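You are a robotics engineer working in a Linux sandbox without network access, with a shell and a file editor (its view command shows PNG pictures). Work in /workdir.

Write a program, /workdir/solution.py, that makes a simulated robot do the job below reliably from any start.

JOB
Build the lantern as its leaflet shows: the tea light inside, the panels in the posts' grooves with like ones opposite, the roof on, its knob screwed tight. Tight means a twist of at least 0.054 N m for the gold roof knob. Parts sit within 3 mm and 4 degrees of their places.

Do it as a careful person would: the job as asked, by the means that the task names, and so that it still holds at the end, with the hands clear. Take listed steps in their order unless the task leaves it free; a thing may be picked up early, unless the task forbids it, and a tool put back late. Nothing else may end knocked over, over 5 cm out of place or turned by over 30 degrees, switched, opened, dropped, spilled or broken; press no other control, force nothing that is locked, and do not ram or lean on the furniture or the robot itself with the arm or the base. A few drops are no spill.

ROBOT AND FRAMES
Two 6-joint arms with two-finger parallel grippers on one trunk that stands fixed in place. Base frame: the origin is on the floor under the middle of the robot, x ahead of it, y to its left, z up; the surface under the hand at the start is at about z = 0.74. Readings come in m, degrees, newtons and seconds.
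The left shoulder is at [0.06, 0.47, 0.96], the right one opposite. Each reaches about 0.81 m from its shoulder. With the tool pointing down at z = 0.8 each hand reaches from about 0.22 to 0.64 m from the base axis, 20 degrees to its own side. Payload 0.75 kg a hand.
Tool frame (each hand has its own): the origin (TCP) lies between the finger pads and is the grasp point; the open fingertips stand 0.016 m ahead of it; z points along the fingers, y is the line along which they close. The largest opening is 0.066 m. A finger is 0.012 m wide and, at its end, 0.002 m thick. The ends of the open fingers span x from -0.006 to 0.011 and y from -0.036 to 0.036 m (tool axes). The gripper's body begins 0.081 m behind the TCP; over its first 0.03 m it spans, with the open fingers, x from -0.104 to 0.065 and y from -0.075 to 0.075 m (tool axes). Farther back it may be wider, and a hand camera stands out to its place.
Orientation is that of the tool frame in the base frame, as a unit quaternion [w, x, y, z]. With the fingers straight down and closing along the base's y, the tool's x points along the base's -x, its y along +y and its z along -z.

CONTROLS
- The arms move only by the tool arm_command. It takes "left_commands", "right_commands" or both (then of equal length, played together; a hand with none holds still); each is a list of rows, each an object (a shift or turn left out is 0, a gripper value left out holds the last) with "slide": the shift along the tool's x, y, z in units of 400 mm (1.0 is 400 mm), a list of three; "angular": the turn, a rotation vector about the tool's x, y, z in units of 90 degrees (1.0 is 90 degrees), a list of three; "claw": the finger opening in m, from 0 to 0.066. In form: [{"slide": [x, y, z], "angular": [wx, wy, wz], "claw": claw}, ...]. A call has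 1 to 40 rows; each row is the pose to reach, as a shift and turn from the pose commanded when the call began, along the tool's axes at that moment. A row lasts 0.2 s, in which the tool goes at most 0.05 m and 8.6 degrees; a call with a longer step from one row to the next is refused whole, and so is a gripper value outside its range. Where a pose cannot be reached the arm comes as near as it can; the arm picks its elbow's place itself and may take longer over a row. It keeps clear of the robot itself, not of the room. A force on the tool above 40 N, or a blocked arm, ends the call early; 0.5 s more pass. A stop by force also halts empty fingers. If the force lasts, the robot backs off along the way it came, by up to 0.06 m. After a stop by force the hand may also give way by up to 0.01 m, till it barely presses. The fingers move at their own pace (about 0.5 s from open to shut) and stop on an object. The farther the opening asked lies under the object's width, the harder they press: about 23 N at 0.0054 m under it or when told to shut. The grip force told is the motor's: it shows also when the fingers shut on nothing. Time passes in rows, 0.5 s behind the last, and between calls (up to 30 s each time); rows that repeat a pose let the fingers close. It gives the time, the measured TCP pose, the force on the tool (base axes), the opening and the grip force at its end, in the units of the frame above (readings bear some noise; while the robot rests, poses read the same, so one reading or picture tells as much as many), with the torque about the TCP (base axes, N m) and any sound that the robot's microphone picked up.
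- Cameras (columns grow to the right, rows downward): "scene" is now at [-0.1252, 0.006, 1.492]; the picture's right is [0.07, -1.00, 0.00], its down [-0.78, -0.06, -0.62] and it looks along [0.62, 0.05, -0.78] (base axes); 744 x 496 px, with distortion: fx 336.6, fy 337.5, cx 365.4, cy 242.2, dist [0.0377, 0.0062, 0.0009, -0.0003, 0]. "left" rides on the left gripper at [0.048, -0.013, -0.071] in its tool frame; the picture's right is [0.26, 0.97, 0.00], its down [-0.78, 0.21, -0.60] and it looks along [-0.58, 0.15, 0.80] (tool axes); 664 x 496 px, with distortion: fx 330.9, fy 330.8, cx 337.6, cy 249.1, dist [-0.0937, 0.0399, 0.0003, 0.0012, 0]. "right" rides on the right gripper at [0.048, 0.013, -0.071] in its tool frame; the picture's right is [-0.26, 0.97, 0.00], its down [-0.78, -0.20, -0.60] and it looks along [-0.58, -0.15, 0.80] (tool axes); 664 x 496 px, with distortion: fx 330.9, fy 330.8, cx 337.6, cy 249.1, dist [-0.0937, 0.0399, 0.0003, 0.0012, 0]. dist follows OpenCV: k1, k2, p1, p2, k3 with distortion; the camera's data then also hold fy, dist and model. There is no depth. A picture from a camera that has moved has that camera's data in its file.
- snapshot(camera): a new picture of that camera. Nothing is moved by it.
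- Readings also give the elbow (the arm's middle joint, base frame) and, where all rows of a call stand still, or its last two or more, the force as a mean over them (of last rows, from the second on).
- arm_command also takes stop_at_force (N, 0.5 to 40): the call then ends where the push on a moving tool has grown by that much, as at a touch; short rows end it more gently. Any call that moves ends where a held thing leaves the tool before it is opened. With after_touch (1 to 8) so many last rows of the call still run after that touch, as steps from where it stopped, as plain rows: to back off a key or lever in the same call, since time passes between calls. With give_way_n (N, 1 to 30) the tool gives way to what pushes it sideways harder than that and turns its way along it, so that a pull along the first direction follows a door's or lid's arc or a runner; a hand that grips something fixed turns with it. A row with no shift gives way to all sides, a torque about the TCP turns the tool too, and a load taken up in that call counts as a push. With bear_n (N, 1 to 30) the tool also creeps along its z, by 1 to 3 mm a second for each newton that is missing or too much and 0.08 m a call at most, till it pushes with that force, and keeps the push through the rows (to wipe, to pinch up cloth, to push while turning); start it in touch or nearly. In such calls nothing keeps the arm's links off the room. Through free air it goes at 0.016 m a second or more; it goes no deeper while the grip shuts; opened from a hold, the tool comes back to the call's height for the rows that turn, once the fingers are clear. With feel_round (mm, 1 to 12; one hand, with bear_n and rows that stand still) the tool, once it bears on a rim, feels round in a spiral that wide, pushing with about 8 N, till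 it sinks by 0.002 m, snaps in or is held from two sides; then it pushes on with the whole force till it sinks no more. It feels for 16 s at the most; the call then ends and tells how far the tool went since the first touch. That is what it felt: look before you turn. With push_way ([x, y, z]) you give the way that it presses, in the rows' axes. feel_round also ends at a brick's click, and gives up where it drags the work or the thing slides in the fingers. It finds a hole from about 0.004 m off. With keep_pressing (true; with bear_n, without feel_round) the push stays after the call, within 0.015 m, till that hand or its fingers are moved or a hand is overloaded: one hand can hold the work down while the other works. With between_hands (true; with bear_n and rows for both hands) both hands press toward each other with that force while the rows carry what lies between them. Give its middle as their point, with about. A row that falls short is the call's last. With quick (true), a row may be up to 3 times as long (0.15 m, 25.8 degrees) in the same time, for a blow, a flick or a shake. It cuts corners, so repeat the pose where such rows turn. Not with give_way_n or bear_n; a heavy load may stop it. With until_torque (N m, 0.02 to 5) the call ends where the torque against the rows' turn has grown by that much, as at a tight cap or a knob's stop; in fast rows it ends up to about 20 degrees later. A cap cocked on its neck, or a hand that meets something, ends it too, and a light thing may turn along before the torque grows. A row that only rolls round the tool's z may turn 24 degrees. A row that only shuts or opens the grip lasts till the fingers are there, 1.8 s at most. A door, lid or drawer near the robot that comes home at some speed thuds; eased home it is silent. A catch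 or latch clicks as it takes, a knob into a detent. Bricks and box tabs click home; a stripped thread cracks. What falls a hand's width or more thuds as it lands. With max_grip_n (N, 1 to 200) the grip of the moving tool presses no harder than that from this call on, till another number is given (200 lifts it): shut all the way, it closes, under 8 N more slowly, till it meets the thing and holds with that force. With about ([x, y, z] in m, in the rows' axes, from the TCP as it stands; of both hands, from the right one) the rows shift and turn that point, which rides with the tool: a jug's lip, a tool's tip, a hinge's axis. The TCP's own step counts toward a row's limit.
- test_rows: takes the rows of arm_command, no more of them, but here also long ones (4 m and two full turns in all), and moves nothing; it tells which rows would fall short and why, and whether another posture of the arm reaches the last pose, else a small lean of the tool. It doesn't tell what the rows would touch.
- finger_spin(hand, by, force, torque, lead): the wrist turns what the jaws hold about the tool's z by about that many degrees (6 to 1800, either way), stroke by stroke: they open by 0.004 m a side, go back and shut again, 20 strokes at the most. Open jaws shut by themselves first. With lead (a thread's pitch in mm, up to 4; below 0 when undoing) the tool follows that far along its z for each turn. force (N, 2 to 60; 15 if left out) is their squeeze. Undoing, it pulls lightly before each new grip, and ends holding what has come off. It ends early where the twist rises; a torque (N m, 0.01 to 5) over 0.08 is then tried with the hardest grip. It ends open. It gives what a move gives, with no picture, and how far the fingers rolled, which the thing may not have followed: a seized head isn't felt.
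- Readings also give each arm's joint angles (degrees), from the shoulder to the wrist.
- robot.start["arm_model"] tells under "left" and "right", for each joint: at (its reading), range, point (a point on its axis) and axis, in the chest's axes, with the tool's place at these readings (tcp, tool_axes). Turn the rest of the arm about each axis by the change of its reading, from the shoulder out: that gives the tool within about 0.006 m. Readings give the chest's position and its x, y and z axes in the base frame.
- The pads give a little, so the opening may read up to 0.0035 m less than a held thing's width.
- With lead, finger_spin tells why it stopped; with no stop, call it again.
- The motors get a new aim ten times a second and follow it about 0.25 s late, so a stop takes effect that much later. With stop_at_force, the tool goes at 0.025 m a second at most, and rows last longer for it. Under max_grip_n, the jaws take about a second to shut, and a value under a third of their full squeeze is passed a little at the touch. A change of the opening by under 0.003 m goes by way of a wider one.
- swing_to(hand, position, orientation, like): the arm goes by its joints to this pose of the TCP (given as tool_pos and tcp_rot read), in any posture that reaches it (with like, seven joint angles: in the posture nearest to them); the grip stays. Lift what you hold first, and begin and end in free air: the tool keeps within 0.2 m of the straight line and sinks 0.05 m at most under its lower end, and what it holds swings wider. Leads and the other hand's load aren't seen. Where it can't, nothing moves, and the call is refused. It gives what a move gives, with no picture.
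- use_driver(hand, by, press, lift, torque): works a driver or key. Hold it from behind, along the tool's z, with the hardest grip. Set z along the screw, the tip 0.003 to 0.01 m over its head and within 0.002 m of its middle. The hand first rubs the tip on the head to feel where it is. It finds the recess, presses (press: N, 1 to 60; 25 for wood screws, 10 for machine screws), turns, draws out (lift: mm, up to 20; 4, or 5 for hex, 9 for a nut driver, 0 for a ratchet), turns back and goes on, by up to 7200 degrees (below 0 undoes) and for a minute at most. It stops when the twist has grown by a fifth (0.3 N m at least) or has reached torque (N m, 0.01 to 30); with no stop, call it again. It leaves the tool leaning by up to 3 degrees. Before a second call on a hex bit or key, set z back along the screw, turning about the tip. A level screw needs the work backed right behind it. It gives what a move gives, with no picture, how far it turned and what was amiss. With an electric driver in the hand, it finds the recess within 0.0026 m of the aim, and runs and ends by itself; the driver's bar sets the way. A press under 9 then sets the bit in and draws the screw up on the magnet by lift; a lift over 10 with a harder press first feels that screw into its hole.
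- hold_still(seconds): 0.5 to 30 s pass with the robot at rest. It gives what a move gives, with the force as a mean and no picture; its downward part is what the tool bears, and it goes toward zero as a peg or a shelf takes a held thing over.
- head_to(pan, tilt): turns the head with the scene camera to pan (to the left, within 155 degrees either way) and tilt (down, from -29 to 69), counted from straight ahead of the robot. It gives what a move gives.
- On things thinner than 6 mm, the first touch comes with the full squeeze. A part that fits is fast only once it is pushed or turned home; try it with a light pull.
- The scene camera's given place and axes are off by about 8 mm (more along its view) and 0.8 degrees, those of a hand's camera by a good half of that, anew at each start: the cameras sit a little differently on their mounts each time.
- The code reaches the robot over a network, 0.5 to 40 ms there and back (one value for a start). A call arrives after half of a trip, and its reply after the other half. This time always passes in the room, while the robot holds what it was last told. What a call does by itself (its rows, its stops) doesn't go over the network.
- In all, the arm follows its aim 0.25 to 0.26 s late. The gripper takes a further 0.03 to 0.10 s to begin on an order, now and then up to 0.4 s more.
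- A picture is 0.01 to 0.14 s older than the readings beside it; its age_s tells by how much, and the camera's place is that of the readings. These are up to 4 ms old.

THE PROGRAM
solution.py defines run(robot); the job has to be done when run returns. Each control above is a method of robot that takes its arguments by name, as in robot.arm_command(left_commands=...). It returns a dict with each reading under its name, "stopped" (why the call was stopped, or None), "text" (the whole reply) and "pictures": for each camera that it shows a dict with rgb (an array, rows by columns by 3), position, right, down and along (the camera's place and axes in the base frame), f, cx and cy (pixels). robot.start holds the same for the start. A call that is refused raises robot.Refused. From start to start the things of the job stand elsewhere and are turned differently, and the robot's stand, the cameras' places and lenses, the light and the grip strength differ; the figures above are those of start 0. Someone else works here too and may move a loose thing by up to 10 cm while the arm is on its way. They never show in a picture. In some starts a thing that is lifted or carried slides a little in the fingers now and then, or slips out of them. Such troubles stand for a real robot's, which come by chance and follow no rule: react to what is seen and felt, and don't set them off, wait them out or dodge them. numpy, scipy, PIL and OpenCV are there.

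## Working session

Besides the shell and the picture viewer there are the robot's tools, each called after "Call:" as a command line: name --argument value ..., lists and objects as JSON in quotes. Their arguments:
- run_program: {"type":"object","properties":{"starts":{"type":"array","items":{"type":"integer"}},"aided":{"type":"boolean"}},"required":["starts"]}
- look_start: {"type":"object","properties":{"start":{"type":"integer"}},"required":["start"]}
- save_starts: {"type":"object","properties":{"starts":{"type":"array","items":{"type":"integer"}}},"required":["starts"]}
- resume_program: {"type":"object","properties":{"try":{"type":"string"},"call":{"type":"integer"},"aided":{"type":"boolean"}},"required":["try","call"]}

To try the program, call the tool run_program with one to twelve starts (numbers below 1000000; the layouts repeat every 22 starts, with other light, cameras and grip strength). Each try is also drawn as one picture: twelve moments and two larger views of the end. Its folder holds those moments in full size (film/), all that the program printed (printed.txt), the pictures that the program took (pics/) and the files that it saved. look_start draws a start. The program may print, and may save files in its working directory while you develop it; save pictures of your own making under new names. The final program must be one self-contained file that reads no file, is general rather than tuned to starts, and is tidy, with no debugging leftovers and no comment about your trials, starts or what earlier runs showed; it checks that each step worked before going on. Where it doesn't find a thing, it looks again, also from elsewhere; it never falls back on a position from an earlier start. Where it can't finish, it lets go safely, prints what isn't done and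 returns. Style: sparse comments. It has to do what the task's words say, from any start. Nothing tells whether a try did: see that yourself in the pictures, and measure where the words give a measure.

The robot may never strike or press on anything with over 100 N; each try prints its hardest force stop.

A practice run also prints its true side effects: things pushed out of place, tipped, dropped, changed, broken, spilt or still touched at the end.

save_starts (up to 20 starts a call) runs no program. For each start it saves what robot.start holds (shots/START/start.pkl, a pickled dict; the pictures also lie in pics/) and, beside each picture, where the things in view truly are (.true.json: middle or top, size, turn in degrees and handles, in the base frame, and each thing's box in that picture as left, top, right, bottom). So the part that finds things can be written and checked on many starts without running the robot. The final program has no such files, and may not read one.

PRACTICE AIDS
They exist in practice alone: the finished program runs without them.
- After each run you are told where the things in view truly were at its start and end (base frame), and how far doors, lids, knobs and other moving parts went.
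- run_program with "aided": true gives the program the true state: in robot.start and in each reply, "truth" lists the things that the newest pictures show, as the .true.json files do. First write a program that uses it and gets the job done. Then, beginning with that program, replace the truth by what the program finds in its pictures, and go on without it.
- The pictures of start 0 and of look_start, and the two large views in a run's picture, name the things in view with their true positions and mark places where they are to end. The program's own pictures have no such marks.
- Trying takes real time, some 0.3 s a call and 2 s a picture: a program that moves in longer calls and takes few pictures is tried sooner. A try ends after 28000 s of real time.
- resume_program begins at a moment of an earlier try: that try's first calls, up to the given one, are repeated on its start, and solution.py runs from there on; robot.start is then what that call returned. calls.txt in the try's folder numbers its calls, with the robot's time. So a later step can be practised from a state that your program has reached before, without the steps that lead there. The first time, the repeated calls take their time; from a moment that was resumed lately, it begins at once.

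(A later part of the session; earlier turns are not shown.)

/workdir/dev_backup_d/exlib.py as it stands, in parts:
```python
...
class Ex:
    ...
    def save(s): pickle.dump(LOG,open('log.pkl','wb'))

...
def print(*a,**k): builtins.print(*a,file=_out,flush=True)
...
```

View /tmp/m.png

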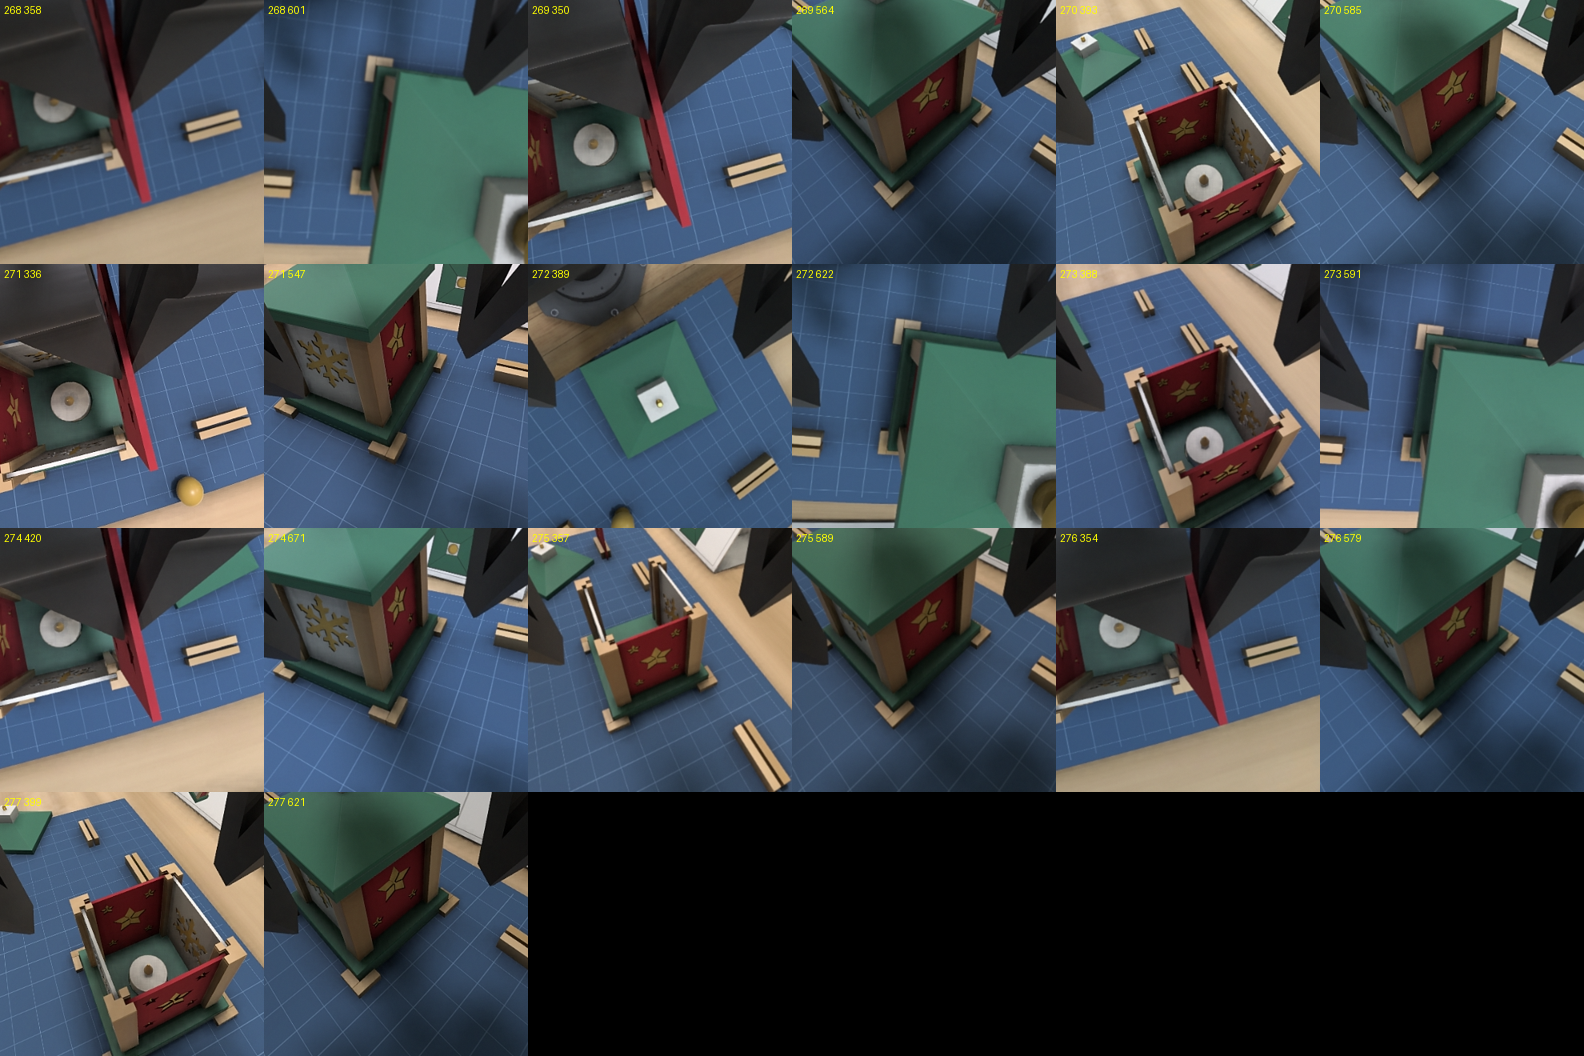

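View /workdir/runs/053_start272/film.png

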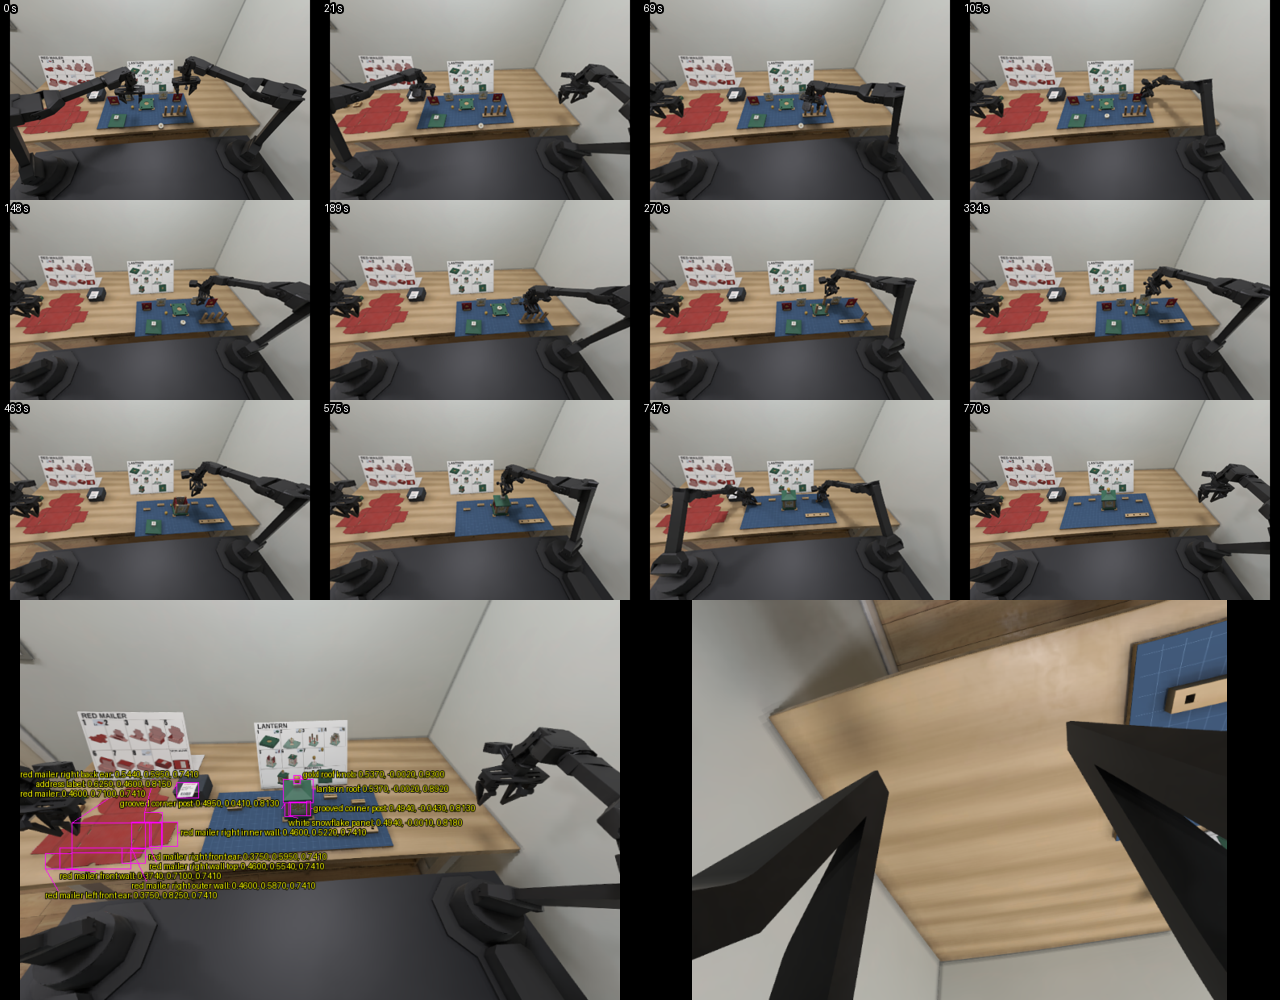

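```bash
cd /workdir; grep -n -i "left the tool\|stopped" runs/053_start272/calls.txt | head; head -5 runs/053_start272/calls.txt; wc -l runs/053_start272/calls.txt; for d in runs/052_* runs/053_*; do echo "$d: $(cat $d/printed.txt | tr '\n' '|')"; done
```

```text
1 3.8 s arm_command
2 7.5 s arm_command
3 7.5 s snapshot
4 12.2 s arm_command
5 12.2 s snapshot
576 runs/053_start272/calls.txt
runs/052_start256: The lantern is built.|
runs/052_start257: The lantern is built.|
runs/052_start258: The lantern is built.|
runs/052_start259: The lantern is built.|
runs/052_start260: The lantern is built.|
runs/052_start261: The lantern is built.|
runs/052_start262: The lantern is built.|
runs/052_start263: Sliding the board: a hand has lost its stand|The lantern is built.|
runs/052_start264: The lantern is built.|
runs/052_start265: The lantern is built.|
runs/052_start266: The lantern is built.|
runs/052_start267: The lantern is built.|
runs/053_start268: The lantern is built.|
runs/053_start269: The lantern is built.|
runs/053_start270: The lantern is built.|
runs/053_start271: The lantern is built.|
runs/053_start272: Trying again: a move ended early: stopped in row 4 (right hand): the held thing left the tool; the commanded pose is now the measured one|The lantern is built.|
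runs/053_start273: The lantern is built.|
runs/053_start274: The lantern is built.|
runs/053_start275: The lantern is built.|
runs/053_start276: Sliding the board: a move ended early: stopped in row 1 (left hand): the force on the tool passed its limit at 40 N (the readings are from after the stop); the commanded pose is now the measured one|The lantern is built.|
runs/053_start277: The lantern is built.|
```

```bash
cd /workdir; cat > /tmp/mm.py <<'E'
import sys,glob,os
from PIL import Image,ImageDraw
def mont(fs,out,cols=10,w=190):
    h=int(w*496/664); rows=(len(fs)+cols-1)//cols
    M=Image.new('RGB',(cols*w,rows*h)); d=ImageDraw.Draw(M)
    for i,f in enumerate(fs):
        M.paste(Image.open(f).convert('RGB').resize((w,h)),((i%cols)*w,(i//cols)*h))
        d.text(((i%cols)*w+3,(i//cols)*h+3),os.path.basename(f)[:-4],fill='yellow')
    M.save(out)
a=sorted(f for f in glob.glob('runs/053_start272/pics/*') if f.endswith(('png','jpg')))
b=sorted(f for f in glob.glob('runs/053_start275/pics/*right*') if f.endswith(('png','jpg')))
print(len(a),len(b))
mont(a[:120],'/tmp/a.png')
b=[f for f in b if 340<int(os.path.basename(f).split('_')[0])<470]
mont(b[:24],'/tmp/b.png',6,300)
E
python3 /tmp/mm.py
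```

```text
109 87
```

View /tmp/a.png

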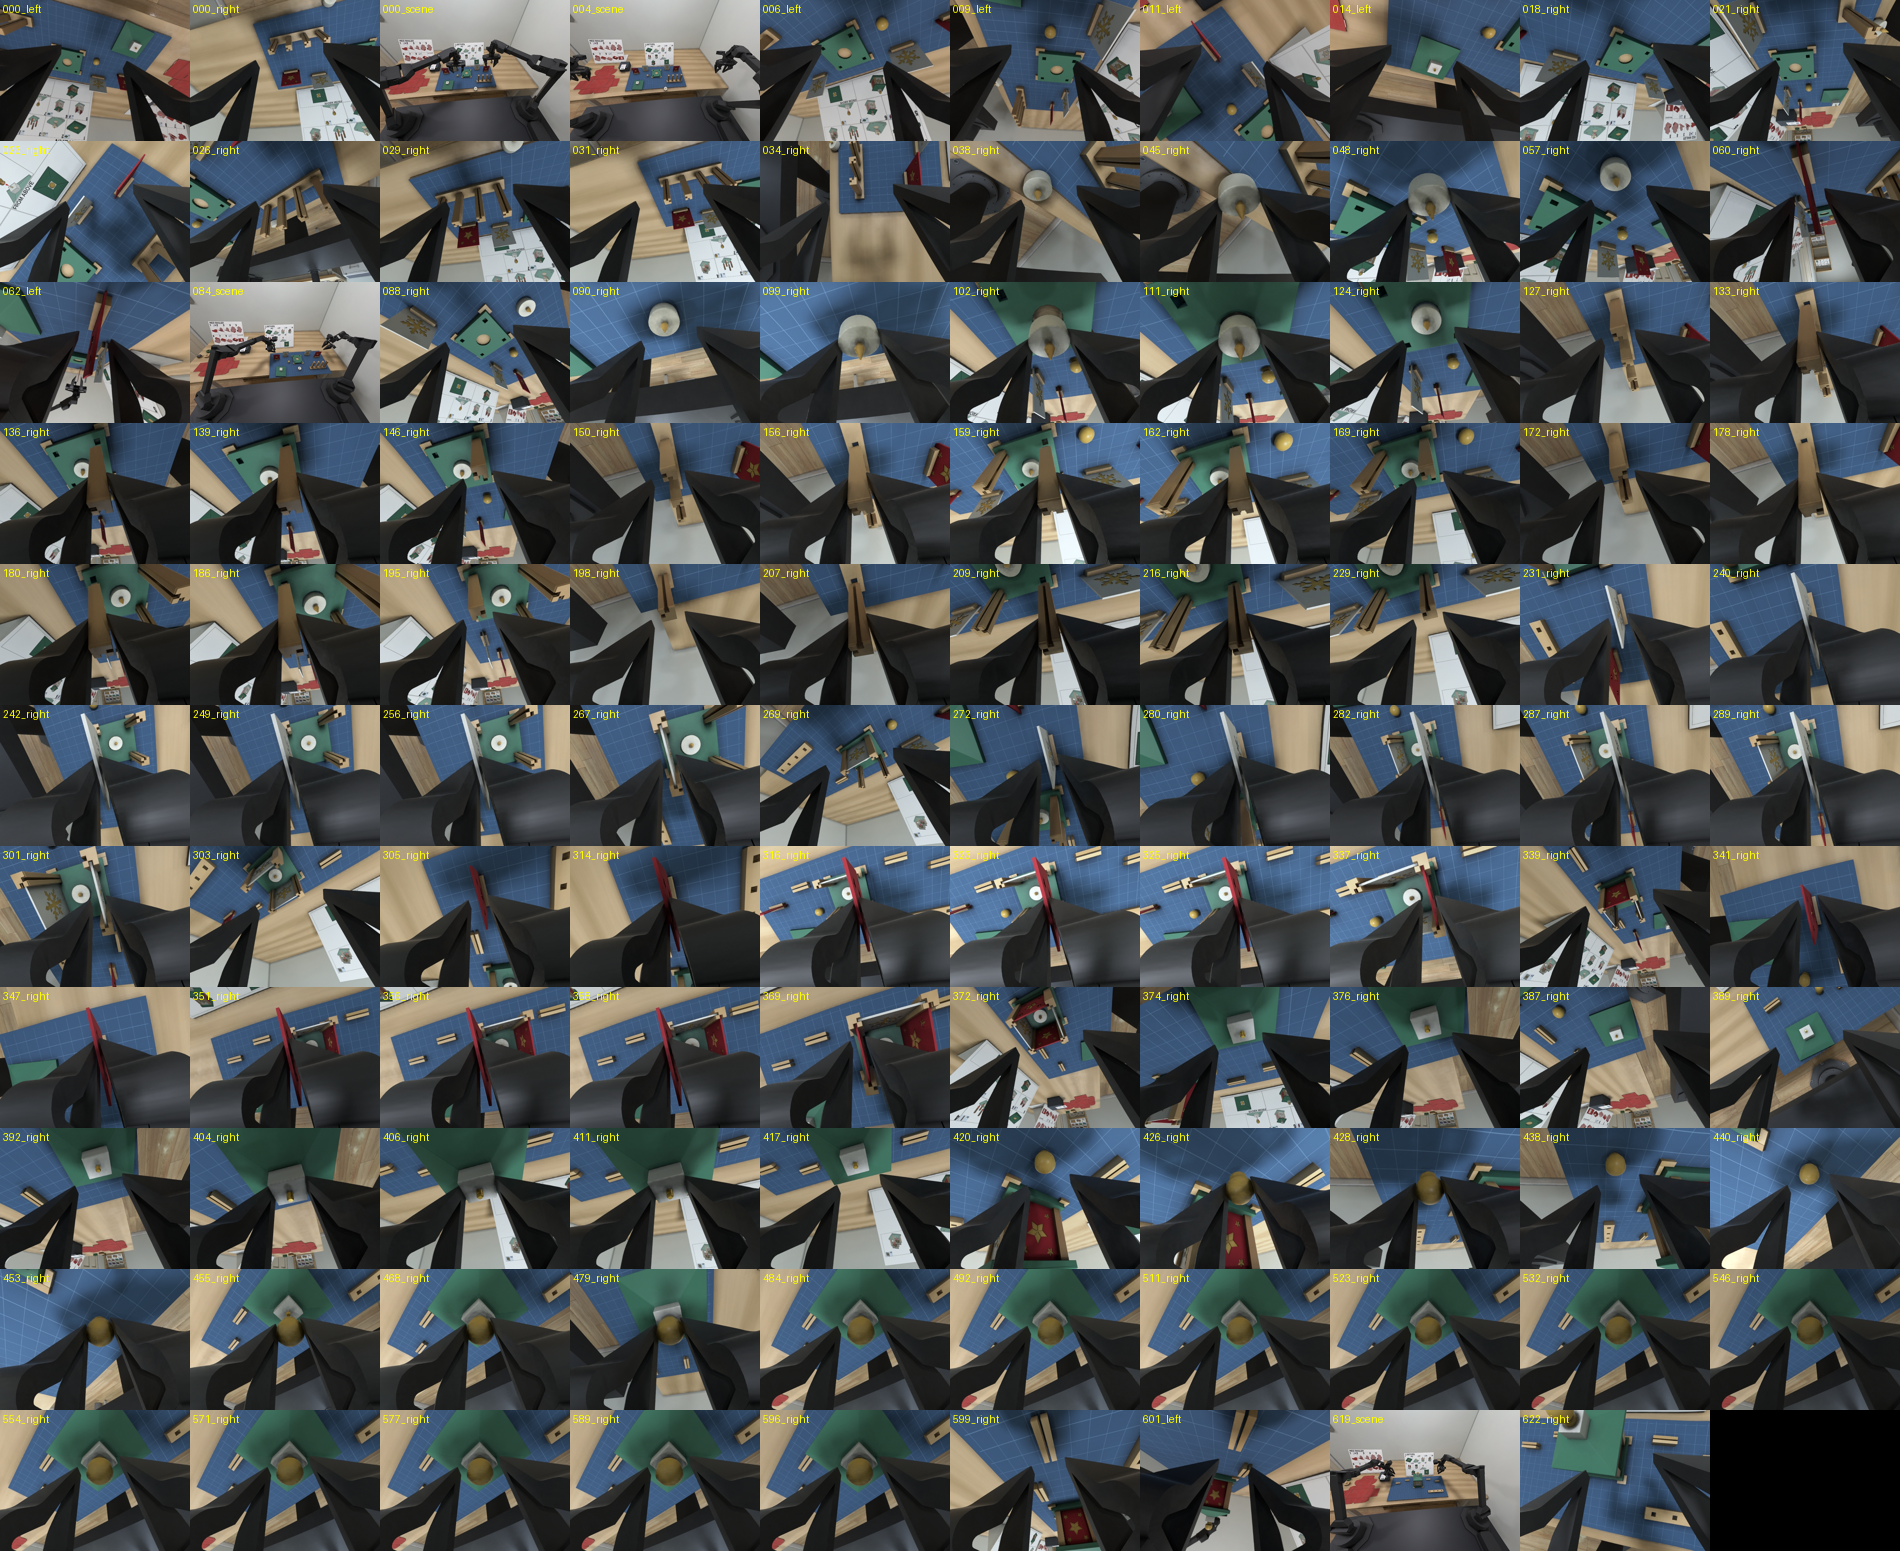

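View /tmp/b.png

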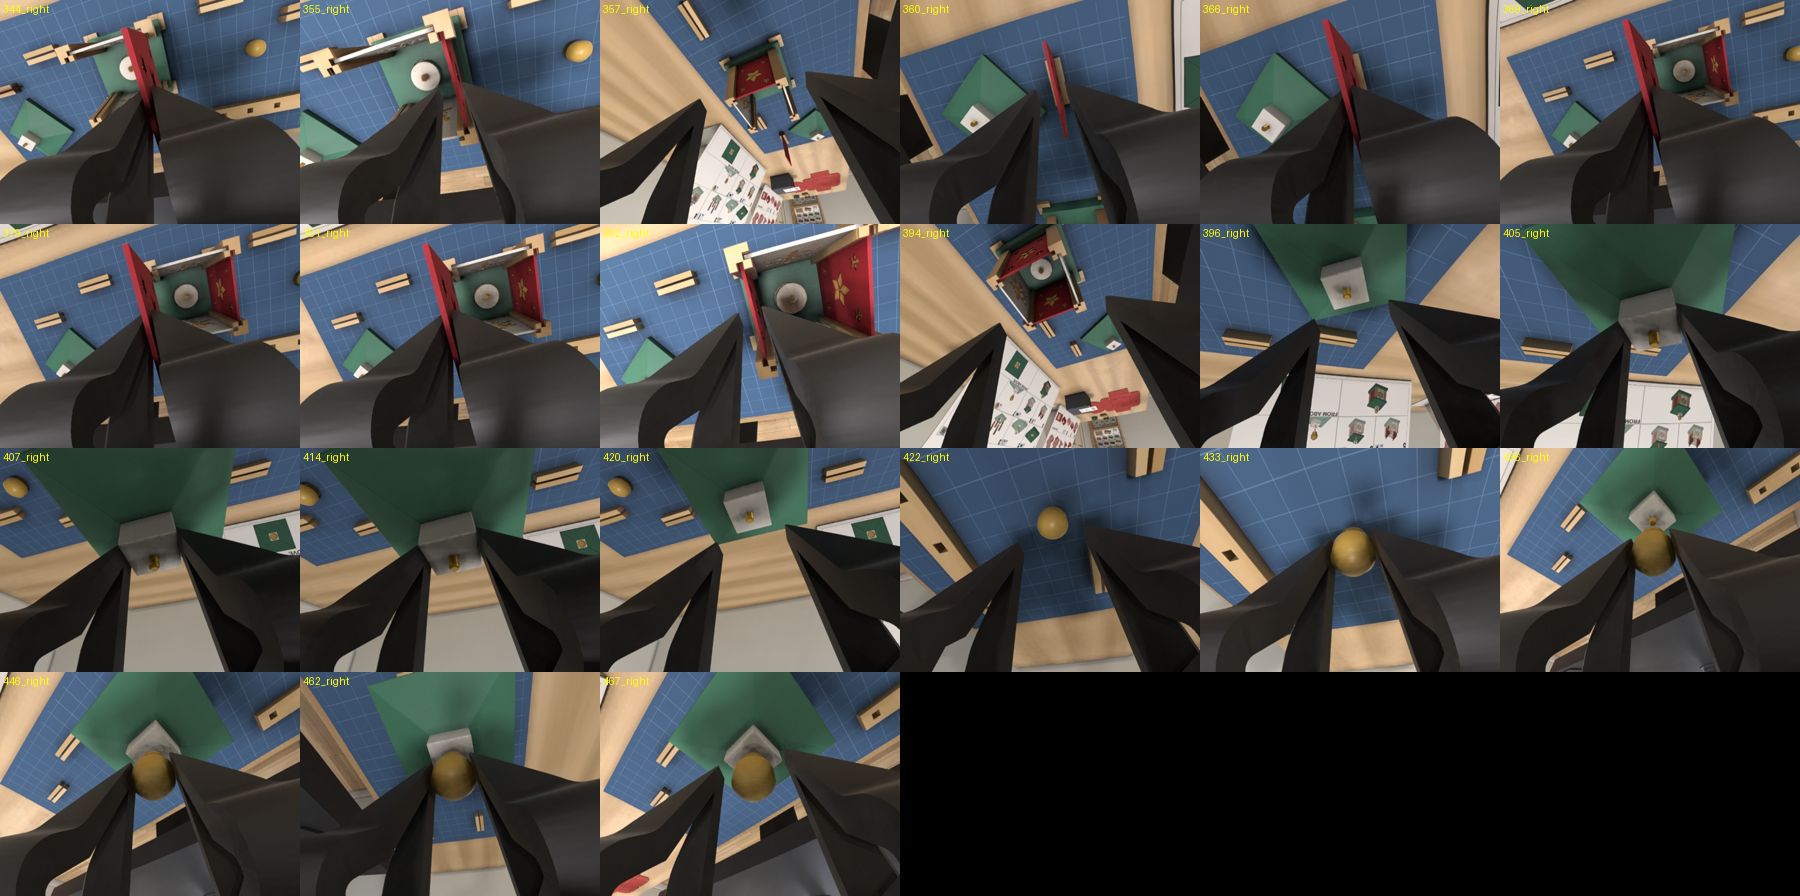

